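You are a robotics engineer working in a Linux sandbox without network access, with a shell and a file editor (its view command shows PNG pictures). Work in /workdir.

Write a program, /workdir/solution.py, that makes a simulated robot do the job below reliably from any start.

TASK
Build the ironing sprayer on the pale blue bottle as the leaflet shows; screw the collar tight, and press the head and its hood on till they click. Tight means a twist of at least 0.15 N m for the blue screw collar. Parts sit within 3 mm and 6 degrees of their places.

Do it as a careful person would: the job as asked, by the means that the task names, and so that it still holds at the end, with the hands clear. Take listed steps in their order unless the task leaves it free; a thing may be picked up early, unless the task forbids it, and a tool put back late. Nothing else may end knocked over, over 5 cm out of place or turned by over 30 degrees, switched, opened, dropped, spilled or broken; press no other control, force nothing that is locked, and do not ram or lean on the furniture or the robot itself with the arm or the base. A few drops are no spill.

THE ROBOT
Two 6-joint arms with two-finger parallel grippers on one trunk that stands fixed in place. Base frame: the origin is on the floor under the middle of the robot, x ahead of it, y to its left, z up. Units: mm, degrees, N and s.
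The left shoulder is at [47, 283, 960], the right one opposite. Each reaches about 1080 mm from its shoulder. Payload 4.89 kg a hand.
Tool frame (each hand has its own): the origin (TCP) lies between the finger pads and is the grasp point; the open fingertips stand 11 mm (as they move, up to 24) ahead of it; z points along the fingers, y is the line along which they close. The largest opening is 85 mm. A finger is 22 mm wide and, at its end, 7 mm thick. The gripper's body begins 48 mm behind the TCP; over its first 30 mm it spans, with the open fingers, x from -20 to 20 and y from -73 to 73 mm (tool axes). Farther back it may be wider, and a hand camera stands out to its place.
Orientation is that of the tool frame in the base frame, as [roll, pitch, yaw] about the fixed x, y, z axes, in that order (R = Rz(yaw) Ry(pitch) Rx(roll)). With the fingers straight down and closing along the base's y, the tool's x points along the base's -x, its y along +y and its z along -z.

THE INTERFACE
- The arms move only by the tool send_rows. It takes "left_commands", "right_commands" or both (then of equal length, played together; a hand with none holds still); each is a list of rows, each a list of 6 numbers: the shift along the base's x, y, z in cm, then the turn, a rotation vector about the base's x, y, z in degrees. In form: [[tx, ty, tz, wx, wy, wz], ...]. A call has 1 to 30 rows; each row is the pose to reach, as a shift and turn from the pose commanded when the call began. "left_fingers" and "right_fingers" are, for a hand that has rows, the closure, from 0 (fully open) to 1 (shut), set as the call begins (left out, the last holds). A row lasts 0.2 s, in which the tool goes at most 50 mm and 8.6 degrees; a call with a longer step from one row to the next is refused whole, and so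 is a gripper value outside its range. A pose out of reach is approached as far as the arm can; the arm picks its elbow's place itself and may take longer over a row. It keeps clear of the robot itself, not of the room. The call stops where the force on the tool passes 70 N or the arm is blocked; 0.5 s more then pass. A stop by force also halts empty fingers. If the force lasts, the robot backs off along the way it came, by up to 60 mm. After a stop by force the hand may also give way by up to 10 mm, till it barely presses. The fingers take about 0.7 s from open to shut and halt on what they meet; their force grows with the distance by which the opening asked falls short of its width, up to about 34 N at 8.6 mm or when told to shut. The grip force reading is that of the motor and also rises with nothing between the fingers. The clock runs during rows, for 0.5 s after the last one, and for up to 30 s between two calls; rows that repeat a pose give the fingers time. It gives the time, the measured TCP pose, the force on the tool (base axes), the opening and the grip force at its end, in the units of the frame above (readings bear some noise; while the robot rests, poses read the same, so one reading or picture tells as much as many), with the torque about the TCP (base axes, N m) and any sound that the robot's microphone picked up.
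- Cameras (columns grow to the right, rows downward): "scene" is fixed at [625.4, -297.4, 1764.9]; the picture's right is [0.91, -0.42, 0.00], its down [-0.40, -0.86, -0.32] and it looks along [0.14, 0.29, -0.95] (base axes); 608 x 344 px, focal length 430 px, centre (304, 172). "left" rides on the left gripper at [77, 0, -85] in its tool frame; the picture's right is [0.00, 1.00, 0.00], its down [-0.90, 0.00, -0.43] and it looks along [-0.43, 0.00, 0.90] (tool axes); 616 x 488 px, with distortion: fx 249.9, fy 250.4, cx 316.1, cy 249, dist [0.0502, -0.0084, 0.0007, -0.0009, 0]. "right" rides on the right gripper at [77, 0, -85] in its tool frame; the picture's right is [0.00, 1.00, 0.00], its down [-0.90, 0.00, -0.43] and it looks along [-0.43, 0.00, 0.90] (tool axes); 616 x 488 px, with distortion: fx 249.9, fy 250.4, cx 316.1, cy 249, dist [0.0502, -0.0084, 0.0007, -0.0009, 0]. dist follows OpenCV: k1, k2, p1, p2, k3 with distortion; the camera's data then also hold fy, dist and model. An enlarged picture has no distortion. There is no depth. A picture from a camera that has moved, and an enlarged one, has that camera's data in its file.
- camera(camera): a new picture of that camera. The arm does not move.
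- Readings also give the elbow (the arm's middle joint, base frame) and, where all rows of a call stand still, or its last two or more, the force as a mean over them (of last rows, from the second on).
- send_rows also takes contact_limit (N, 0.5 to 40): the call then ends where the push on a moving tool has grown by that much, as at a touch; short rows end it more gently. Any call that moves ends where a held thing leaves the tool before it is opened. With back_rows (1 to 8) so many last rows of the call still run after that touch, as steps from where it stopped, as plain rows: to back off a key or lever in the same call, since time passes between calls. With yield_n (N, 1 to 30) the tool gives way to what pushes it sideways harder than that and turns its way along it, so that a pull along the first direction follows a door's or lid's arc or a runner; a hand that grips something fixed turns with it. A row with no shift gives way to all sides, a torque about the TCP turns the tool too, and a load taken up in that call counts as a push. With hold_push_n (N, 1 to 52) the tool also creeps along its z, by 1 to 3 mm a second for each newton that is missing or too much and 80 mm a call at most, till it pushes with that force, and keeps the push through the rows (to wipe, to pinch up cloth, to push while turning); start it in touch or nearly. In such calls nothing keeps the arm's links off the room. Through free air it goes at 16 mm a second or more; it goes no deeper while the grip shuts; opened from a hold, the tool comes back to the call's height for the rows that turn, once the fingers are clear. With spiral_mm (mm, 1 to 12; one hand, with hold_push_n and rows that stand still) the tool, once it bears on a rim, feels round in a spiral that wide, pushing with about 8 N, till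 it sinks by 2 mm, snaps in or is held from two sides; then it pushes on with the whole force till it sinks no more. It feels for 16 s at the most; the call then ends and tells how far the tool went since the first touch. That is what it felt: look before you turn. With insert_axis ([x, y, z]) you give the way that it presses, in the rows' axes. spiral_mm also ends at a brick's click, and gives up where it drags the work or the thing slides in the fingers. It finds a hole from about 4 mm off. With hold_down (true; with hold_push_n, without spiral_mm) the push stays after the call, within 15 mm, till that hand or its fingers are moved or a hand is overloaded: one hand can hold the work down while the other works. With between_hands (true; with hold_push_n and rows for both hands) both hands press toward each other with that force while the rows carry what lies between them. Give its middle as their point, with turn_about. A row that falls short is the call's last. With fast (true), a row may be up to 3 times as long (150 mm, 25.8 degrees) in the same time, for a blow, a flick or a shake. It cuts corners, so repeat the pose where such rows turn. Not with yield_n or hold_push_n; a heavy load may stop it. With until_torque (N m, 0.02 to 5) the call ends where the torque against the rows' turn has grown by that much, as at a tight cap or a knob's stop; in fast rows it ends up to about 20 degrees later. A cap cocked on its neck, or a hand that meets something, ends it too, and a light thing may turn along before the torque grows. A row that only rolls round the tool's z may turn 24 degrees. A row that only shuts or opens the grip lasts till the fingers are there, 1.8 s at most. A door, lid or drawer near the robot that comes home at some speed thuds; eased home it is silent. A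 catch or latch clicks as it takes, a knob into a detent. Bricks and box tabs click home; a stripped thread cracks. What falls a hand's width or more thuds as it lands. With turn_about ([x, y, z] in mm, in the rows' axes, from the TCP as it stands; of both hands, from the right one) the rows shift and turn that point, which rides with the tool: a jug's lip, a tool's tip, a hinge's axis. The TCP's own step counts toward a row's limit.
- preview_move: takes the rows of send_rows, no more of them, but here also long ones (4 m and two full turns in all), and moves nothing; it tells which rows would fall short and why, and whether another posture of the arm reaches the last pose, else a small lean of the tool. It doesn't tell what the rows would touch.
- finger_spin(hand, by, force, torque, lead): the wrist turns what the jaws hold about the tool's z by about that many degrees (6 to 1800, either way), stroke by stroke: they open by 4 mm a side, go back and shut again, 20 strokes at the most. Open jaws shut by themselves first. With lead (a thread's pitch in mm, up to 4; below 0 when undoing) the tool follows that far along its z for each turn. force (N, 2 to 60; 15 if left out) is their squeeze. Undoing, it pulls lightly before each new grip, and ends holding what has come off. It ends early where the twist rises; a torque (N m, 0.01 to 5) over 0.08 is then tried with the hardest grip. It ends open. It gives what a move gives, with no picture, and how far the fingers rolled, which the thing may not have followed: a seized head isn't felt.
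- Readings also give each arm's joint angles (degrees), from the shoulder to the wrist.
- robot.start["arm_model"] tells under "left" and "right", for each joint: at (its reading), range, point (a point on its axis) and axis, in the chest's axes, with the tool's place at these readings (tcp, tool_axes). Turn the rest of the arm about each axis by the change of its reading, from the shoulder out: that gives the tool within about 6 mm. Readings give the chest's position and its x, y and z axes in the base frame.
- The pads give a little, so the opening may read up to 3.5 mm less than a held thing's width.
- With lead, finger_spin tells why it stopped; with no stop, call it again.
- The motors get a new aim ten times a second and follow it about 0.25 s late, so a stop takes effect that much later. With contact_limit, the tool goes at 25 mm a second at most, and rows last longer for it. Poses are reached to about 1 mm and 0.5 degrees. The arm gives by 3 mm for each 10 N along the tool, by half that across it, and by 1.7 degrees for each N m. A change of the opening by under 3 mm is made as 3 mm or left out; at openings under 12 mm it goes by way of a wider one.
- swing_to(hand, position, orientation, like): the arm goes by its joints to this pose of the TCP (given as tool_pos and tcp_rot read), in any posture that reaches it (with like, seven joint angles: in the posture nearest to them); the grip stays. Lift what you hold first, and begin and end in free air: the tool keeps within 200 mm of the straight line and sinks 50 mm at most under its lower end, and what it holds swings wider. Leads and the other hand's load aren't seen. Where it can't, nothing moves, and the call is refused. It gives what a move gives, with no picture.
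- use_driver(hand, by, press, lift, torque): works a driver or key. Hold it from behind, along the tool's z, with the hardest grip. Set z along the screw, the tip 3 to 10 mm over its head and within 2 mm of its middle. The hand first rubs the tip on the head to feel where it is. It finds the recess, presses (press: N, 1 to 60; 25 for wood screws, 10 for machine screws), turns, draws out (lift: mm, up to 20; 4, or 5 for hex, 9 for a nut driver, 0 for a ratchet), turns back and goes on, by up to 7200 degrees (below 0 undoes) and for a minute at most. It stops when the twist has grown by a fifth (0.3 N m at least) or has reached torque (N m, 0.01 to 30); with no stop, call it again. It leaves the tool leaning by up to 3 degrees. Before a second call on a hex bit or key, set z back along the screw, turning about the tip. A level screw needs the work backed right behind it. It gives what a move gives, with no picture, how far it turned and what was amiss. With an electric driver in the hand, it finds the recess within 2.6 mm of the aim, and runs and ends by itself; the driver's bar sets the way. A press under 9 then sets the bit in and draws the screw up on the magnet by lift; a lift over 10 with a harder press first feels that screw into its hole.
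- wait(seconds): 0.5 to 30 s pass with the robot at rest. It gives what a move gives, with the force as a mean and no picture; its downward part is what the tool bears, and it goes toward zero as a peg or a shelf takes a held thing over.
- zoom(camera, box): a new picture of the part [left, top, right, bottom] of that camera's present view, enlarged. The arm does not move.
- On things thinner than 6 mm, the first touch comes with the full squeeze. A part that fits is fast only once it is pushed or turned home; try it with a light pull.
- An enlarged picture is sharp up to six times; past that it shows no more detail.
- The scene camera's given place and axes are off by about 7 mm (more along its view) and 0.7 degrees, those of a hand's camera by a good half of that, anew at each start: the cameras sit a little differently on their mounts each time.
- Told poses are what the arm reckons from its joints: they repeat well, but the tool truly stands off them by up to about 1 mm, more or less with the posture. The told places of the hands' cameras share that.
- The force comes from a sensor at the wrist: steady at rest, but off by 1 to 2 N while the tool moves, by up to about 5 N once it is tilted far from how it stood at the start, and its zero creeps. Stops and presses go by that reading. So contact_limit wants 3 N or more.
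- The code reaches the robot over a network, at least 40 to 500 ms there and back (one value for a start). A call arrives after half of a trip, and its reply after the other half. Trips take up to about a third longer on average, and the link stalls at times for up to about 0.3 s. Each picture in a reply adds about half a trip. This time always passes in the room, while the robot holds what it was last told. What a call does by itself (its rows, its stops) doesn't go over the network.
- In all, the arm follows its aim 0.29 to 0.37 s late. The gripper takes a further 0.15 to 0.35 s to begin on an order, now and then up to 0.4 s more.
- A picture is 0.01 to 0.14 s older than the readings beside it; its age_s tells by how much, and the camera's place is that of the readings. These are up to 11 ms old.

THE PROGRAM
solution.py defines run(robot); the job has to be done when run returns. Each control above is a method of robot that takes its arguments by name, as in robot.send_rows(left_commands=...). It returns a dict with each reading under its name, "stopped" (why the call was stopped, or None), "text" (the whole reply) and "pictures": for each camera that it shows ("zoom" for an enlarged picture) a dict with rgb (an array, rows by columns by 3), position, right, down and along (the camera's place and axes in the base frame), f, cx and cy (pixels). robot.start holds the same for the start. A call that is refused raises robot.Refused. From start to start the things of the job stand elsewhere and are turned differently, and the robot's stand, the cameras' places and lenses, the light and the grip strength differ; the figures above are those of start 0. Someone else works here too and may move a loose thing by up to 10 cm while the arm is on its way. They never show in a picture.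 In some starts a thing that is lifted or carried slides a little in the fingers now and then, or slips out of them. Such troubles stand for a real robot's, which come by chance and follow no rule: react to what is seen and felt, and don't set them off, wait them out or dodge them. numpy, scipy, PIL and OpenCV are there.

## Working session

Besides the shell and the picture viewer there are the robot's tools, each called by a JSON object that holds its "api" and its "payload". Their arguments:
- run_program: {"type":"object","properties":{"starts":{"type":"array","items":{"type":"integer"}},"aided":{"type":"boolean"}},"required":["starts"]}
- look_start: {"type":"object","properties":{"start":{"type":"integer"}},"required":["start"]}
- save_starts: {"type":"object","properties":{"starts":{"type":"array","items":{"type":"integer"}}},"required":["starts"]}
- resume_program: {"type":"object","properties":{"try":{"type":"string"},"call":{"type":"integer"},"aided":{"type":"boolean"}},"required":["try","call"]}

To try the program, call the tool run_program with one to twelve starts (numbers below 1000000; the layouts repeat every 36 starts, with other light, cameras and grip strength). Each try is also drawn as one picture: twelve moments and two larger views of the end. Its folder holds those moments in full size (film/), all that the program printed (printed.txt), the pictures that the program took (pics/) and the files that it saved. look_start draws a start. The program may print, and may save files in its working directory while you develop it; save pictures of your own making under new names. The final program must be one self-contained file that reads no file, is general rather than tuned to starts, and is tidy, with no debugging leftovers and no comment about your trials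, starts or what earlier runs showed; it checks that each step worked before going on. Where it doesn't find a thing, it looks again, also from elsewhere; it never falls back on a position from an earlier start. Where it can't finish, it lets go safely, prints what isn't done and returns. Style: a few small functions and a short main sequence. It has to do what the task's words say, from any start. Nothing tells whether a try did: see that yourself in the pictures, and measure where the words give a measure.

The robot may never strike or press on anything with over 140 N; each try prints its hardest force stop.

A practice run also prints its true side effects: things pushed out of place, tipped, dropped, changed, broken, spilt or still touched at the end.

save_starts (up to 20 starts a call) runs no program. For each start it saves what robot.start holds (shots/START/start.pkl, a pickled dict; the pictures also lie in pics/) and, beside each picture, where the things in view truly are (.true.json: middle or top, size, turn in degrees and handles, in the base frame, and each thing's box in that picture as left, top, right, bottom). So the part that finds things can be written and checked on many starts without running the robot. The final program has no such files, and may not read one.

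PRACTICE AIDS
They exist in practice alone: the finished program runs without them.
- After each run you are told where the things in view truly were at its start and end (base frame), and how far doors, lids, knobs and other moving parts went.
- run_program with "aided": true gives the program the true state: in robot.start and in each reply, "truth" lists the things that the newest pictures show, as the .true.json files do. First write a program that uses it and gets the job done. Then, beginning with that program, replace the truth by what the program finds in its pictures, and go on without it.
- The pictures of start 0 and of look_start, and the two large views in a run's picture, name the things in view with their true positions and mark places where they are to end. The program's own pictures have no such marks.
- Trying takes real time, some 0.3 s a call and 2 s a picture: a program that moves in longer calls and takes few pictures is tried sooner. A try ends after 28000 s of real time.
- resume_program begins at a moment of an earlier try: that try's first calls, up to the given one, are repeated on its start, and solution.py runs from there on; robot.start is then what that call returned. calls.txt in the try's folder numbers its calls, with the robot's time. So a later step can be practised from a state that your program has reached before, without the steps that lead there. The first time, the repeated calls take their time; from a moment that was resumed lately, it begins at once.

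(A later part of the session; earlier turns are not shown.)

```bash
    return next((yaw for yaw in np.arange(NOSE_HEADING, 30, -3) if all(bench.right.reaches(head_pose(bench, yaw) @ tool) for tool in tools)), 30)


def press_till_click(hand, stroke):
    """Press the held part along a stroke until it is hard to move, and ease off. Returns whether it clicked."""
    start = hand.tool
    hand.move(shifted(hand.aim, stroke), step=2, contact_limit=26)
    hand.move(pose(hand.tool[:3, 3] + [0, 0, 1], start[:3, :3]), step=4)
    return hand.clicked


def head_group(bench):
    return Group(HEAD, *[(part.shape, part.seat) for part in (trigger, nozzle, hood) if part in bench.mounted])


def measure_head(bench, views, screens=()):
    """Note where the head, which can swivel and nod, is just now. Returns how well it is seen."""
    place, score = fit(head_group(bench), views, bench.places[head], [1.5, 1.5, 1, 2, 2, 4], 3, screens)
    if score > 0.3:
        bench.places[head] = place
    return score


def head_views(bench, hand):
    return hand.look_with_both(apply(bench.places[head], [12, 0, 16]), 44)


def head_seated(bench, hand, part):
    return measure_head(bench, head_views(bench, hand)) > 0.4 and abs(bench.places[head][2, 3] - head_pose(bench, 0)[2, 3]) < 2.5


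def press_head(bench, part):
    """Set the head on the piston's rod and press it down until it clicks."""
    hand = pick(bench, part, lambda: [(bench.right, part.grips[0])])
    seat = head_pose(bench, working_heading(bench))
    above = raised(seat, ROD_TOP + 4 - part.seat[2, 3])
    carry_to(bench, hand, above @ pose([-65, 0, 6]))
    for _ in range(3):
        line_up(bench, hand, part, above, 65)
        if press_till_click(hand, [0, 0, -36]):
            hand.release(40)
            bench.places[part] = seat
            return confirm(bench, hand, part, head_seated)
    raise Trouble("the head does not click on")


def offset_on_head(bench, hand, part):
    """Measure the head and the held part; returns the part's offset from its place, in the head's axes."""
    if measure_head(bench, head_views(bench, hand), [(part.shape, held_pose(hand))]) < 0.3:
        raise Trouble("the head is not seen")
    measure_held(hand, part, [(head_group(bench), bench.places[head])])
    return (inv(bench.places[head] @ part.seat) @ held_pose(hand))[:3, 3]


def off_seat(bench, hand, part, offset):
    """The tool pose that holds the part at an offset from its place on the head."""
    return bench.places[head] @ part.seat @ pose(offset) @ hand.load.tool


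def bring_to_head(bench, part, working, lead):
    """Pick up a part and hold it at the offset `lead` from its place on the head. Returns the hand."""
    hand = pick(bench, part, lambda: working)
    height = 62 if part is trigger else 35
    carry_to(bench, hand, bench.places[head] @ part.seat @ pose([65 * hand.sign, 0, height]))
    offset_on_head(bench, hand, part)
    hand.move(off_seat(bench, hand, part, [lead[0], 0, height + 8]), off_seat(bench, hand, part, lead), step=15)
    return hand


def head_part_seated(bench, hand, part):
    """Whether a part is on the head; those on the nose may yet stand a little forward."""
    views = head_views(bench, hand)
    measure_head(bench, views, [(part.shape, bench.places[head] @ part.seat)])
    seat = bench.places[head] @ part.seat
    seen, score = fit(part.shape, views, seat, [3, 0.7, 0.7, 2, 2, 2], 6, [(head_group(bench), bench.places[head])], seat[:3, :3])
    bench.places[part], (x, y, z) = seen, (inv(seat) @ seen)[:3, 3]
    return score > 0.45 and -2.5 < x < (2.5 if part is hood else 7) and np.hypot(y, z) < 2


def slide_on(bench, part):
    """Slide the trigger or the nozzle along the nose, a little high so that the nose's droop cannot jam it."""
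    gap = 44.5 - part.low[0] - part.seat[0, 3]
    hand = bring_to_head(bench, part, list(zip((bench.right, bench.left), part.grips)), [gap + 3, 0, 0])
    for _ in range(3):
        offset_on_head(bench, hand, part)
        hand.settle(off_seat(bench, hand, part, [gap, 0, 0.7]))
        hand.glide(off_seat(bench, hand, part, [-0.3, 0, 0.7]), contact_limit=5)
        x, y, z = offset_on_head(bench, hand, part)
        if x < 5 and np.hypot(y, z) < 2.5:
            hand.release(35)
            return confirm(bench, hand, part, head_part_seated)
        hand.glide(shifted(hand.tool, (gap + 3 - x) * bench.places[head][:3, 0]))
    raise Trouble(f"the {part.name} does not go onto the nose")


def press_hood(bench, part):
    """Lower the hood a little behind its place so that its back wall clears the head, draw it forward and press."""
    hand = bring_to_head(bench, part, [(bench.right, part.grips[0])], [-1.5, 0, 25])
    for _ in range(3):
        offset_on_head(bench, hand, part)
        hand.settle(off_seat(bench, hand, part, [-1.6, 0, 21]))
        hand.glide(off_seat(bench, hand, part, [-1.6, 0, 9]), contact_limit=4)
        hand.glide(off_seat(bench, hand, part, [0.2, 0, 5]), contact_limit=4)
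        if press_till_click(hand, -26 * bench.places[head][:3, 2]):
            hand.release(40)
            return confirm(bench, hand, part, head_part_seated)
        hand.move(off_seat(bench, hand, part, [-1.5, 0, 25]), step=5)
    raise Trouble("the hood does not click on")


def square_up(bench, part):
    """Squeeze the head lengthwise, which drives trigger and nozzle home, and turn its nose as the leaflet shows."""
    hand, grip = bench.left, pad_grip([10.5, 0, 18], 70, -90, -35, (0, 6))
    tools = [head_pose(bench, yaw) @ grip.tool for yaw in np.linspace(heading(bench.places[part][:3, 0]), NOSE_HEADING, 10)]
    bench.right.park()
    hand.open_to(85.5)
    hand.travel(raised(tools[0], 40), 1030)
    hand.settle(tools[0])
    hand.open_to(65)
    check_hold(hand, grip.width)
    hand.move(*tools)
    hand.settle(tools[-1])
    hand.release(45)
    bench.places[part] = head_pose(bench, NOSE_HEADING)
    hand.watch(bench.rim, NOSE_HEADING)
    bench.right.travel(bench.right.vantage(apply(bench.places[part], [10, 0, 18]), NOSE_HEADING - 30, -15, 250))
    if not head_seated(bench, bench.right, part) or abs(heading(bench.places[part][:3, 0]) - NOSE_HEADING) > 2.5:
        raise Trouble("the nose does not point as the leaflet shows")


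# ---------------------------------------------------------------- the job

STEPS = [*[(lower_in, part) for part in PARTS[:8]], (screw_collar, collar), (press_head, head),
         (slide_on, trigger), (slide_on, nozzle), (press_hood, hood), (square_up, head)]


def stand_back(bench, part):
    """Take both hands clear; a part that is still held goes down on a free spot."""
    for hand in bench.hands:
        if hand.load and hand.width > hand.load.width - min(part.squeeze - 1.2, 4):
            spot = free_spot(bench, bench.ground(part), 200 * hand.sign)
            upright = raised(spot, -part.low[2]) @ pose(rotation=spin(heading(held_pose(hand)[:3, 0])))
            set_down(hand, upright @ hand.load.tool)
        elif norm(hand.aim - hand.parking) > 1:
            hand.release(30)
    for hand in bench.hands:
        hand.park()


def attempt(bench, step, part, errors):
    """Do a step, afresh after each trouble. Returns whether it was done."""
    for _ in range(6):
        try:
            step(bench, part)
            return True
        except errors as trouble:
            print(f"{part.name}: {trouble}")
            bench.upset.add(part)
        for _ in range(3):
            try:
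                stand_back(bench, part)
                break
            except errors as trouble:
                print(f"standing back: {trouble}")
    return False


def run(robot):
    bench = Bench(robot)
    if not find_board(bench):
        return print("Not done: the bottle was not found, so nothing is built.")
    for hand in bench.hands:
        survey(bench, hand)
    work(bench, STEPS, robot)


def work(bench, steps, robot):
    for done, (step, part) in enumerate(steps):
        if not attempt(bench, step, part, (Trouble, robot.Refused)):
            return print("Not done:", ", ".join(f"{step.__name__} ({part.name})" for step, part in steps[done:]))
    for hand in bench.hands:
        hand.park()
    print("The sprayer is built.")
E
python - <<'E'
s=open('/workdir/dev/b.py').read()
s=s.replace('''        bench.board = raised(rim, -RIM_HEIGHT)
        return
    raise Trouble("the bottle was not found")''','''        bench.board = raised(rim, -RIM_HEIGHT)
        return True
    return False''')
s=s.replace('''def gripper_points(width):
    """Points all over the gripper, its camera and its wrist (tool frame)."""
    tip, half = fingertip(width), width / 2
    boxes = [(-11, 11, half, half + 7.5, tip - 38, tip), (-8, 8, half + 7, half + 14, tip - 38, tip - 5),
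             (-19, 19, half, half + 30, tip - 50, tip - 34), (-20, 20, 0, half / 2 + 48, -50, tip - 50),
             (-20, 20, 0, half / 4 + 62, -95, -50),''','''@lru_cache(maxsize=None)
def gripper_points(width):
    """Points all over the gripper, its camera and its wrist (tool frame), as it opens by 9 mm from this width."""
    tip, half = fingertip(width), width / 2
    boxes = [(-11, 11, half, half + 12, tip - 38, tip), (-8, 8, half + 12, half + 18.5, tip - 38, tip - 5),
             (-19, 19, half, half + 34.5, tip - 50, tip - 34), (-20, 20, 0, half / 2 + 50, -50, tip - 50),
             (-20, 20, 0, half / 4 + 63, -95, -50),''')
open('/workdir/dev/b.py','w').write(s)
s=open('/workdir/dev/a.py').read()
s=s.replace("from collections import namedtuple\n","from collections import namedtuple\nfrom functools import lru_cache\nfrom itertools import product\n")
open('/workdir/dev/a.py','w').write(s)

d=open('/workdir/dev/dbg.py').read()
d=d.replace("def fit(shape,views,place,give,reach=0.0,screens=()):\n    out,score=_fit(shape,views,place,give,reach,screens)\n    by=sys._getframe(1).f_code.co_name","def fit(shape,views,place,give,reach=0.0,screens=(),axes=np.eye(3)):\n    out,score=_fit(shape,views,place,give,reach,screens,axes)\n    by=sys._getframe(1).f_code.co_name\n    if by=='fit_loose': by=sys._getframe(2).f_code.co_name\n    if by=='inspect' and not sys._getframe(2).f_locals.get('shown'): return out,score")
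d=d.replace("""    log(f'  {name} {by} c{CALLS[0]}: {out[:3,3]} d={out[:3,3]-place[:3,3]} up={np.degrees(out[:2,2])} yaw={heading(out[:3,0]):.1f} s={score:.2f}')""",
"""    if by=='measure_held': log(f'  {name} {by} c{CALLS[0]}: d={(inv(place)@out)[:3,3]} r={turn_vector((inv(place)@out)[:3,:3])} s={score:.2f}')
    else: log(f'  {name} {by} c{CALLS[0]}: {out[:3,3]} d={out[:3,3]-place[:3,3]} up={np.degrees(out[:2,2])} yaw={heading(out[:3,0]):.1f} s={score:.2f}')""")
d=d.replace("'square_up','shift_aside'): logged(n)","'square_up','reposition','stand_back'): logged(n)")
a=d.index("logged('best_grip'"); b=d.index("_patches=patches")
d=d[:a]+'''_take=take
def take(b,p,h,g,place):
    log('  take',p.name,h.side,[k for k,x in enumerate(p.grips) if x is g],f'w={g.width:.1f} yaw={h.yaw(place@g.tool):.0f} lean={tilt(place@g.tool@tipped(180)):.0f} room={b.ground(p).room(place@g.tool,gripper_points(g.width))}')
    return _take(b,p,h,g,place)
def inspect(hand,part,places):
    middle, views = apply(places[0], part.middle), []
    look=hand.look
    hand.look=lambda *a: (views.append(look(*a)),views[-1])[1]
    try: place,score=_inspect(hand,part,places)
    finally: del hand.look
    log(f'  inspect {part.name} n={len(places)} {place[:3,3]} up={place[2,:3]} yaw={heading(place[:3,1])-90:.0f} s={score:.2f}'); tr(part.name)
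    _n[0]+=1; Image.fromarray(np.hstack([overlay(part.shape,v,place) for v in views])).save(f'f{_n[0]:03d}_inspect.jpg',quality=85)
    return place,score
logged('working_heading',lambda r,*a: log('  heading',r))
logged('offset_on_head',lambda r,*a: log('  offset',r))
logged('head_part_seated',lambda r,b,h,p: (log('  seated',r,(inv(b.places[head]@p.seat)@b.places[p])[:3,3]),tr('spray head',p.name)))
logged('head_seated',lambda r,b,h,p: (log('  seated',r),tr('head','trigger','nozzle','bottle')))
logged('round_part_seated',lambda r,b,h,p: r or (log('  NOT seated'),tr(p.name)))
'''+d[b:]
d=d.replace("_take=take\n","_take=take; _inspect=inspect\n")
d=d.replace("    def g(*a,**k):\n        if after is None","    def g(*a,**k):\n        if after is None").replace("    globals()[name]=g\n","    g.__name__=name; globals()[name]=g\n")
d+='''STEPS=[(globals()[s.__name__],p) for s,p in STEPS]
'''
open('/workdir/dev/dbg.py','w').write(d)
E
./mk.sh && cat > dev/u2.py <<'E'
import sys; sys.path.insert(0,'dev'); sys.path.insert(0,'.')
from u1 import *
class Fake: start=pickle.load(open('shots/0/start.pkl','rb'))
def make(s):
    T=truth(s); b=Bench(Fake)
    B=np.array(T['yellow guide bush']['centre'])+[120,110,0] if 'yellow guide bush' in T else np.array(T['white spray head']['centre'])+[120,259,0]
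    b.board=pose([B[0],B[1],762]); b.left.elbow_room=B[1]+490
    for p in PARTS:
        if p in (barrel,spring,piston,collar,hood):
            t=T[NAMES[p.name]]; b.places[p]=pose([*t['centre'][:2],762],spin(0 if p.round else t['yaw']+180))
        else: b.places[p]=b.board@p.stand
    for h in b.hands: h.travel=h.glide=h.open_to=h.move=lambda *a,**k:None
    return b
OUT=[]
def fake_take(b,p,h,g,place):
    k=[k for k,x in enumerate(p.grips) if x is g]
    OUT.append(f'{h.side[0].upper()}{k[0] if k else "p"}w{g.width:.0f}l{tilt(place@g.tool@tipped(180)):.0f}r{b.ground(p).room(place@g.tool,gripper_points(g.width))}')
    if k: raise StopIteration
main.take=fake_take; main.find=lambda *a:None
def plan(b,p):
    OUT.clear(); step=[s for s,q in STEPS if q is p][0]
    try: step(b,p)
    except StopIteration: pass
    except Trouble as e: OUT.append('FAIL')
    return '>'.join(OUT)
def mount(b,p):
    b.mounted.append(p); b.places[p]=b.rim@p.seat if p in PARTS[:8] else head_pose(b,working_heading(b))@(p.seat if p is not head else pose())
if __name__=='__main__':
  if sys.argv[1]=='fall':
    rng=np.random.default_rng(1)
    for s in map(int,sys.argv[2:]):
        b=make(s)
        for p in PARTS:
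            home=b.places[p]; out=f'{s} {p.name}:'; t=time.time()
            for i,rest in enumerate(p.rests):
              for rep in range(2):
                for _ in range(100):
                    q=pose([*(home[:2,3]+rng.normal(0,25,2)),762],spin(rng.uniform(0,360)))@rest
                    b.places[p]=q
                    if b.ground(p).room(raised(q,3),p.cloud)>=3: break
                out+=f' [{i}]'+plan(b,p)
            print(out,f'{time.time()-t:.0f}s',flush=True); mount(b,p)
  else:
    for s in map(int,sys.argv[1:]):
        b=make(s); out=f'{s:2d}'
        for p in PARTS:
            r=plan(b,p); out+=f' {p.name[:3]}:{r}' if '>' in r or r[1]!='0' or r[-1]!='8' else ''; mount(b,p)
        print(out,flush=True)
E
(timeout 550 python dev/u2.py 0 3 8 12 18 24 29 33 > /tmp/o1 & timeout 550 python dev/u2.py fall 25 > /tmp/o2; wait); cat /tmp/o1 /tmp/o2
```

```text
25 seal: [0]L0w28l35r3 [0]L0w28l35r2 [1]L0w28l31r8 [1]L0w28l31r8 [2]Lpw28l0r8>Lpw28l0r8>Lpw28l0r8>Lpw28l0r8>FAIL [2]Lpw22l10r8>Lpw28l0r8>Lpw28l0r8>Lpw28l0r8>FAIL 34s
25 barrel: [0]L0w28l35r8 [0]L0w28l35r8 [1]L1w28l39r8 [1]Lpw19l32r3>L0w28l35r8 [2]Lpw18l58r8>L1w28l39r8 [2]Lpw18l58r8>L1w28l39r8 3s
25 dip tube: [0]Lpw6l0r8>L3w13l42r8 [0]Lpw6l0r8>L3w13l42r8 1s
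25 ball: [0]L2w9l35r8 [0]L2w9l35r3 1s
25 spring: [0]L0w13l35r8 [0]L0w13l35r8 [1]Lpw12l45r5>L0w13l35r8 [1]L5w13l45r8 2s
25 piston: [0]L0w7l35r8 [0]R0w7l35r8 [1]Rpw13l10r8>Rpw13l0r8>Rpw13l0r8>Rpw13l0r8>FAIL [1]FAIL 6s
25 bush: [0]R0w28l35r8 [0]R0w28l35r8 [1]Rpw28l0r8>Rpw28l0r8>Rpw28l0r8>Rpw28l0r8>FAIL [1]Rpw28l0r8>Rpw28l0r8>Rpw28l0r8>Rpw28l0r8>FAIL 29s
25 collar: [0]R0w36l35r8 [0]R0w36l35r8 [1]Rpw36l10r8>R1w36l45r8 [1]R1w36l45r8 [2]Rpw36l45r8>R1w36l45r8 [2]Rpw36l45r8>R1w36l45r8 5s
25 head: [0]Rpw62l0r8>R0w18l45r8 [0]Rpw18l10r8>R0w18l45r8 [1]Rpw62l45r2>R0w18l45r8 [1]Rpw62l55r3>R0w18l45r8 [2]Rpw62l45r5>R0w18l45r8 [2]Rpw62l45r8>R0w18l45r8 [3]Rpw27l35r3>Rpw62l45r8>R0w18l45r8 [3]Rpw18l45r8>R0w18l45r8 [4]Rpw62l35r8>Rpw62l45r8>R0w18l45r8 [4]Rpw61l35r3>Rpw62l45r8>R0w18l45r8 11s
25 trigger: [0]L1w16l37r8 [0]L1w16l37r2 [1]Rpw10l10r8>Lpw10l0r8>Lpw10l0r8>Lpw10l0r8>FAIL [1]Rpw54l10r2>Lpw10l0r8>Lpw10l0r8>Lpw10l0r8>FAIL [2]Rpw54l10r1>Lpw10l0r8>Lpw10l0r8>Lpw10l0r8>FAIL [2]FAIL [3]Rpw16l10r8>Lpw16l0r8>Lpw16l0r8>Lpw16l0r8>FAIL [3]FAIL 26s
25 nozzle: [0]Rpw19l10r8>R0w16l45r8 [0]Rpw16l0r5>R0w16l45r8 [1]Rpw16l45r3>R0w16l45r8 [1]Rpw16l45r8>R0w16l45r8 [2]Rpw16l45r3>R0w16l45r8 [2]Rpw16l45r8>R0w16l45r8 5s
25 hood: [0]R0w25l45r8 [0]Rpw25l0r8>R0w25l45r5 [1]Rpw41l45r8>R0w25l45r5 [1]Rpw41l45r8>R0w25l45r5 [2]Rpw41l45r8>R0w25l45r5 [2]Rpw41l45r8>R0w25l45r5 [3]Rpw23l45r8>Rpw41l45r8>R0w25l45r5 [3]R0w25l45r5 [4]Rpw25l45r8>R0w25l45r5 [4]Rpw25l45r5>R0w25l45r5 [5]Rpw41l45r8>Rpw41l45r8>R0w25l45r5 [5]Rpw41l45r8>Rpw41l45r8>R0w25l45r5 11s
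```

```bash
cd /workdir; ls; ls dev; wc -l dev/a.py dev/b.py dev/dbg.py; cat mk.sh res.sh; cat dev/a.py
```

```text
__pycache__
dev
lay.py
mk.sh
pics
res.sh
runs
shots
solution.py
start0
a.py
a_v1.py
b.py
b_v1.py
base.py
core.py
core_v1.py
dbg.py
debug.py
e0.py
e1.py
e2.py
exp.py
main.py
mont.py
r1.py
r2.py
s1.py
t1.py
t2.py
t3.py
t4.py
t5.py
t6.py
t7.py
u1.py
u2.py
views_head.pkl
views_hood.pkl
x_survey.py
  336 dev/a.py
  896 dev/b.py
  105 dev/dbg.py
 1337 total
#!/bin/sh
cd /workdir && cat dev/a.py dev/b.py dev/dbg.py "$@" > solution.py && cat dev/a.py dev/b.py > dev/main.py && python -m py_compile solution.py
#!/bin/sh
# res.sh run call extra.py : solution that resumes with the state saved last before that call
cd /workdir
f=$(ls runs/$1/state*.txt | awk -v c=$2 '{n=substr($0,length($0)-7,4)+0; if(n<=c) l=$0} END{print l}')
{ echo; echo "STATE=$(cat $f)"; echo "OFFSET[0]=$2"; echo "def _run(robot): go_on(restore(robot,STATE))"; cat $3; } > /tmp/extra.py
./mk.sh /tmp/extra.py && echo $f
"""Build the ironing sprayer. Lengths are in mm, angles in degrees, poses are 4 x 4 matrices."""
from collections import namedtuple
from functools import lru_cache
from itertools import product

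import cv2
import numpy as np
from scipy.ndimage import map_coordinates
from scipy.optimize import least_squares
from scipy.spatial import ConvexHull
from scipy.spatial.transform import Rotation


class Trouble(Exception):
    """A step did not come out as it should."""


# ---------------------------------------------------------------- poses

def pose(position=(0, 0, 0), rotation=None):
    result = np.eye(4)
    result[:3, 3] = position
    if rotation is not None:
        result[:3, :3] = rotation
    return result


def turn(vector):
    return Rotation.from_rotvec(vector, degrees=True).as_matrix()


def turn_vector(rotation):
    return Rotation.from_matrix(rotation).as_rotvec(degrees=True)


def spin(yaw):
    return turn([0, 0, yaw])


def tipped(pitch, roll=0.0):
    return pose(rotation=turn([roll, pitch, 0]))


def attitude(yaw, lean=0.0):
    """Fingers down; a positive lean swings the camera up over the fingertips."""
    return spin(yaw) @ turn([0, lean, 0]) @ np.diag([-1.0, 1.0, -1.0])


def apply(frame, points):
    return np.asarray(points, float) @ frame[:3, :3].T + frame[:3, 3]


def shifted(frame, shift):
    return pose(frame[:3, 3] + shift, frame[:3, :3])


def raised(frame, height):
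    return shifted(frame, [0, 0, height])


def nudged(frame, change):
    """The frame shifted by change[:3] and turned about its origin by change[3:]."""
    return pose(frame[:3, 3] + change[:3], turn(change[3:]) @ frame[:3, :3])


def wrap(angle):
    return (angle + 180) % 360 - 180


def heading(vector):
    return np.degrees(np.arctan2(vector[1], vector[0]))


def tilt(frame):
    return np.degrees(np.arccos(np.clip(frame[2, 2], -1, 1)))


inv = np.linalg.inv
norm = np.linalg.norm


# ---------------------------------------------------------------- shapes

def line(start, end, spacing=0.8):
    start, end = np.array(start, float), np.array(end, float)
    count = int(np.clip(norm(end - start) / spacing, 2, 40))
    points = start + np.outer((np.arange(count) + 0.5) / count, end - start)
    return np.c_[points, np.tile((end - start) / norm(end - start), (count, 1))]


def ring(radius, height):
    a = np.linspace(0, 2 * np.pi, int(30 + 4 * radius), endpoint=False)
    return np.c_[radius * np.cos(a), radius * np.sin(a), height + 0 * a, -np.sin(a), np.cos(a), 0 * a]


class Lathe:
    """A round body: rows of (height, inner radius, outer radius), and its edges worth fitting."""

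    def __init__(self, rows, rings, walls=()):
        self.rows, self.walls = np.array(rows, float), walls
        self.rings = [ring(*each) for each in rings]

    def edges(self, eye):
        sides = []
        for radius, low, high in self.walls:
            if norm(eye[:2]) > max(3 * radius, 0.3 * abs(eye[2])):
                for sign in (1, -1):
                    x, y, _ = spin(heading(eye) + sign * np.degrees(np.arccos(radius / norm(eye[:2]))))[:, 0] * radius
                    sides.append(line([x, y, low], [x, y, high]))
        return np.vstack(self.rings + sides)

    def holds(self, points):
        radius, z = norm(points[..., :2], axis=-1), points[..., 2]
        heights, inner, outer = self.rows.T
        return ((z > heights[0]) & (z < heights[-1] - 0.1)
                & (radius > np.interp(z, heights, inner) + 0.1) & (radius < np.interp(z, heights, outer) - 0.1))


class Ball:
    def __init__(self, radius):
        self.radius = radius

    def edges(self, eye):
        facing = Rotation.align_vectors([eye - [0, 0, self.radius]], [[0, 0, 1]])[0].as_matrix()
        outline = ring(self.radius, 0)
        return np.c_[outline[:, :3] @ facing.T + [0, 0, self.radius], outline[:, 3:] @ facing.T]

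    def holds(self, points):
        return norm(points - [0, 0, self.radius], axis=-1) < self.radius - 0.2


class Hull:
    """A convex body along x: rows of (x, bottom, top, half width), grown all round by its edges' radius."""

    def __init__(self, rows, radius=0.0):
        corners = np.array([[x, side * half, z] for x, low, high, half in rows for side in (1, -1) for z in (low, high)])
        rounding = np.array([turn([0, up, 0])[:, 0] @ spin(yaw) for up in range(-90, 91, 30) for yaw in range(0, 360, 30)])
        hull = ConvexHull((corners[:, None] + radius * rounding).reshape(-1, 3) if radius else corners)
        self.faces = np.unique(hull.equations.round(6), axis=0)
        ridges = [(hull.points[np.delete(hull.simplices[face], k)], hull.equations[[face, beside]])
                  for face, others in enumerate(hull.neighbors) for k, beside in enumerate(others) if face < beside]
        self.ridges = [(line(*ends), faces) for ends, faces in ridges if norm(ends[0] - ends[1]) > 2.5]

    def edges(self, eye):
        return np.vstack([points for points, faces in self.ridges if np.prod(faces @ [*eye, 1]) < 0])

    def holds(self, points):
        return (points @ self.faces[:, :3].T + self.faces[:, 3] < -0.1).all(axis=-1)


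class Marks:
    """Lines on a body's surface."""

    def __init__(self, *lines):
        self.lines = np.vstack(lines)

    def edges(self, eye):
        return self.lines

    def holds(self, points):
        return np.zeros(points.shape[:-1], bool)


class Group:
    """Shapes fixed to each other, each with its pose in the group."""

    def __init__(self, *members):
        self.members = [member if isinstance(member, tuple) else (member, pose()) for member in members]

    def edges(self, eye):
        found = [(shape.edges(apply(inv(place), eye)), place) for shape, place in self.members]
        return np.vstack([np.c_[apply(place, e[:, :3]), e[:, 3:] @ place[:3, :3].T] for e, place in found])

    def holds(self, points):
        return np.any([shape.holds(apply(inv(place), points)) for shape, place in self.members], axis=0)


def block(x0, x1, half, z0, z1, radius=0.0):
    return Hull([(x, z0 + radius, z1 - radius, half - radius) for x in (x0 + radius, x1 - radius)], radius)


NECK = Lathe([(-22, 11.5, 13.85), (0, 11.5, 13.85)], [(11.5, 0), (13.85, 0)])
SEAL = Lathe([(0, 9.3, 11.2), (6, 9.3, 11.2), (6.1, 9.3, 13.9), (8, 9.3, 13.9), (8.5, 9.8, 13.9), (9, 10.3, 13.4)],
             [(13.9, 8.5), (13.9, 6.3), (10.3, 9), (11.2, 0)], [(11.2, 0, 6)])
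BARREL = Lathe([(0, 3.4, 8.5), (3, 7, 9), (49, 7, 9), (49.1, 7, 13.9), (50.8, 7, 13.9), (51.5, 7.7, 13.9), (52, 8.2, 13.4)],
               [(13.9, 51.5), (13.9, 49.4), (8.2, 52), (7, 50.8), (8.5, 0)], [(9, 4, 48)])
TUBE = Lathe([(0, -1, 2.9), (72.4, -1, 2.9), (73.2, -1, 6.55), (78, 3, 6.55), (79.4, 4, 6.55), (80, 4.5, 6)],
             [(6.55, 79.4), (6.55, 73.3), (4.5, 80), (3.05, 78)], [(2.9, 3, 72), (6.55, 73.5, 79)])
BALL = Ball(4.3)
SPRING = Lathe([(0, 5.3, 6.3), (24, 5.3, 6.3)], [(6.3, 23.3), (5.3, 0.7), (6.3, 0.5)], [(6.3, 0, 24)])
PISTON = Lathe([(0, -1, 5.5), (2, -1, 6.7), (9, -1, 6.7), (9.1, -1, 3.6), (43, -1, 3.6), (46, -1, 2.3)],
               [(6.7, 8.8), (6.7, 2), (2.3, 46), (3.6, 43)], [(3.6, 9, 43), (6.7, 2, 9)])
BUSH = Lathe([(0, 3.9, 6.6), (5, 3.9, 6.6), (5.1, 3.9, 13.9), (7.5, 3.9, 13.9), (8, 4.1, 13.4)],
             [(13.9, 7.5), (13.9, 5.2), (4, 7.9)], [(6.6, 1, 5)])
COLLAR = Lathe([(0, 15, 17.9), (18.5, 15, 17.9), (18.6, 4.9, 17.5), (21, 4.9, 17.5), (21.5, 4.9, 17)],
               [(17.5, 21), (4.9, 21.5), (17.8, 0)], [(17.9, 0, 18)])
NOSE = Hull([(16, 14.5, 21.5, 3.5), (39.7, 14.5, 21.5, 3.5), (41.8, 15.5, 20.5, 2.5)])
HEAD = Group(block(-20, 16, 9, 9, 27, 2), NOSE, Lathe([(0, -1, 9), (9, -1, 9)], [(9, 0.4)], [(9, 0.5, 8.5)]))
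BLADE = [(8, -4.8, 5, 7), (17.5, -3.4, 3.6, 7), (28.5, -1, 4.6, 6.8), (38.5, 3.2, 8.2, 6.6), (46.3, 9.7, 13.4, 6.4)]
TRIGGER = Group(block(-5, 5, 8, -8, 8), *[(Hull(rows), tipped(90)) for rows in zip(BLADE, BLADE[1:])])
SOCKET = Marks(*[line(spin(yaw) @ [half, -half, 0], spin(yaw) @ [half, half, 0], 0.5) for yaw in range(0, 360, 90) for half in (3.7, 4.85)])
NOZZLE = Group(block(0, 18.8, 8, -8, 8), (SOCKET, tipped(90)), (Marks(ring(3.6, 19.3)), tipped(90)))
HOOD = Hull([(-19.5, 5.9, 15.4, 10.5), (-15.6, 2, 19.8, 10.5), (0.6, 2, 21.4, 10.5), (17.6, 2, 19.7, 10.5)], 2)


# ---------------------------------------------------------------- seeing

CAMERA = pose([76.7, 0, -84.8], np.array([[0, 1, 0], [-0.9039, 0, -0.4278], [-0.4278, 0, 0.9039]]).T)


def fingertip(width):
    """How far the fingertips stand ahead of the TCP at this opening."""
    return np.sqrt(57.5 ** 2 - (width / 2 - 5.5) ** 2) - 33


def finger_shape(width):
    """The fingers and their links, as far as they hide things from a camera (tool frame)."""
    tip = fingertip(width)
    boxes = [(11.3, -0.3, 7.5, tip - 38, tip + 0.3), (8, 7, 14, tip - 38, tip - 3), (20, -3, 30, tip - 90, tip - 33)]
    return Group(*[(block(-x, x, (far - near) / 2, low, high), pose([0, side * (width + near + far) / 2, 0]))
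                   for x, near, far, low, high in boxes for side in (1, -1)])


class View:
    """An enlarged (so undistorted) picture with the pose of its camera."""

    def __init__(self, picture, tool, camera, screens):
        self.rgb, self.tool, self.camera, self.screens = picture["rgb"], tool, camera, screens
        self.focal, self.centre = picture["f"], np.array([picture["cx"], picture["cy"]]) - 0.5
        self.image = cv2.GaussianBlur(np.log(self.rgb + np.float32(20)), (0, 0), 1.3)
        self.slope = np.stack(np.gradient(self.image, axis=(1, 0)), axis=-1)
        self.grain = max(float(np.median(norm(self.slope[::4, ::4, :, 0], axis=-1))), 0.002)

    @property
    def eye(self):
        return self.camera[:3, 3]

    def project(self, points):
        seen = apply(inv(self.camera), points)
        return self.centre + self.focal * seen[..., :2] / seen[..., 2:]

    def point(self, pixel, height):
        """Where the ray through a pixel meets the level plane at this height."""
        pixel = (np.asarray(pixel, float) - self.centre) / self.focal
        ray = np.concatenate([pixel, np.ones_like(pixel[..., :1])], axis=-1) @ self.camera[:3, :3].T
        return self.eye + ray * (height - self.eye[2]) / ray[..., 2:]

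    def scale(self, point):
        return self.focal / apply(inv(self.camera), point)[2]

    def outline(self, shape, place, screens=()):
        """The shape's unhidden edge points (its own frame), their pixels and their normals in the picture."""
        edges = shape.edges(apply(inv(place), self.eye))
        points = apply(place, edges[:, :3])
        toward = (self.eye - points) / norm(self.eye - points, axis=1, keepdims=True)
        rays = points[:, None] + toward[:, None] * np.geomspace(0.5, 90, 45)[:, None]
        keep = np.ones(len(points), bool)
        for body, where in [(shape, place), *self.screens, *screens]:
            keep &= ~body.holds(apply(inv(where), rays)).any(axis=1)
        pixels = self.project(points)
        along = self.project(points + 0.01 * edges[:, 3:] @ place[:3, :3].T) - pixels
        keep &= norm(along, axis=1) > 0.002 * self.scale(place[:3, 3])
        normals = along[:, ::-1] * [1, -1] / (norm(along, axis=1, keepdims=True) + 1e-12)
        return edges[keep, :3], pixels[keep], normals[keep]

    def support(self, pixels, normals, shifts):
        """For each shift of an outline: how much of it then lies on edges of the picture."""
        codes, back = np.unique(np.rint(shifts / 2) @ [1, 1j], return_inverse=True)
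        every = len(pixels) // 150 + 1
        spots = np.rint(pixels[::every] + 2 * np.c_[codes.real, codes.imag][:, None]).astype(int)
        spots = np.clip(spots, 0, np.array(self.rgb.shape[1::-1]) - 1)
        across = norm(np.einsum("spck,pk->spc", self.slope[spots[..., 1], spots[..., 0]], normals[::every]), axis=-1)
        return every * (across / (across + 8 * self.grain)).sum(axis=1)[back]

    def nearest_edges(self, pixels, normals, span):
        """For each outline point: the offset of the clearest edge near it, and how much to trust that edge."""
        steps = np.arange(-np.ceil(span) - 1, np.ceil(span) + 1.1, 0.5)
        spots = pixels[:, None] + steps[:, None] * normals[:, None]
        colours = np.stack([map_coordinates(self.image[..., c], [spots[..., 1], spots[..., 0]], order=1, mode="nearest")
                            for c in range(3)], axis=-1)
        slope, steps = norm(colours[:, 2:] - colours[:, :-2], axis=-1), steps[1:-1]
        before, peak, after = slope[:, :-2], slope[:, 1:-1], slope[:, 2:]
        merit = (peak >= before) * (peak >= after) * peak * np.exp(-0.5 * (steps[1:-1] / span) ** 2)
        at = np.arange(len(pixels)), merit.argmax(axis=1)
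        fine = 0.25 * (before - after)[at] / ((before - 2 * peak + after)[at] - 1e-9)
        trust = np.clip((peak[at] / self.grain - 2) / 4, 0, 1) * (merit[at] > 0)
        return steps[1:-1][at[1]] + np.clip(fine, -0.5, 0.5), trust


def matches(shape, place, view, span, screens=()):
    """Edge points of the shape with the picture's edges that they belong to; span is in mm."""
    points, pixels, normals = view.outline(shape, place, screens)
    offsets, trust = view.nearest_edges(pixels, normals, max(2.0, span * view.scale(place[:3, 3])))
    return points, pixels + offsets[:, None] * normals, normals, trust


def misfit(place, view, match):
    points, found, normals, trust = match
    return ((view.project(apply(place, points)) - found) * normals).sum(axis=1) * trust


def best_shift(shape, views, place, ranges, screens):
    """The shift, within the columns of `ranges` either way, that lays the shape best on the pictures' edges."""
    step = 2.5 / max(view.scale(place[:3, 3]) for view in views)
    counts = np.minimum(norm(ranges, axis=0) // step, 40)
    grid = np.stack(np.meshgrid(*[np.arange(-n, n + 1) / max(n, 1) for n in counts]), axis=-1).reshape(-1, 3)
    shifts, support = grid @ ranges.T, np.zeros(len(grid))
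    for view in views:
        points, pixels, normals = view.outline(shape, place, screens)
        if len(points):
            middle = apply(place, points.mean(axis=0))
            support += view.support(pixels, normals, view.project(middle + shifts) - view.project(middle))
    return shifts[np.argmax((support + 1) * (1 - 0.05 * norm(grid, axis=1) ** 2))]


def fit(shape, views, place, give, reach=0.0, screens=(), axes=np.eye(3)):
    """Fit a shape to pictures. give: the doubt along and about the axes. Returns the pose and a score from 0 to 1."""
    basis = np.kron(np.eye(2), axes) * give
    if reach:
        place = shifted(place, best_shift(shape, views, place, basis[:3, :3] * reach / max(give[:3]), screens))
    basis = basis[:, np.flatnonzero(give)]
    values = np.zeros(basis.shape[1])
    for span in (0.9, 0.5, 0.3, 0.2):
        found = [matches(shape, nudged(place, basis @ values), view, span, screens) for view in views]

        def residuals(v):
            errors = np.concatenate([misfit(nudged(place, basis @ v), view, match) for view, match in zip(views, found)])
            return np.r_[errors / (1 + (errors / (5 * span)) ** 2) ** 0.4, 3 * v]

        values = least_squares(residuals, values, method="lm", max_nfev=60).x
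    place = nudged(place, basis @ values)
    good = np.concatenate([match[3] * (abs(misfit(place, view, match)) < max(1.2, 0.25 * view.scale(place[:3, 3])))
                           for view, match in zip(views, found)])
    return place, float(good.sum() / max(len(good), 20))
```

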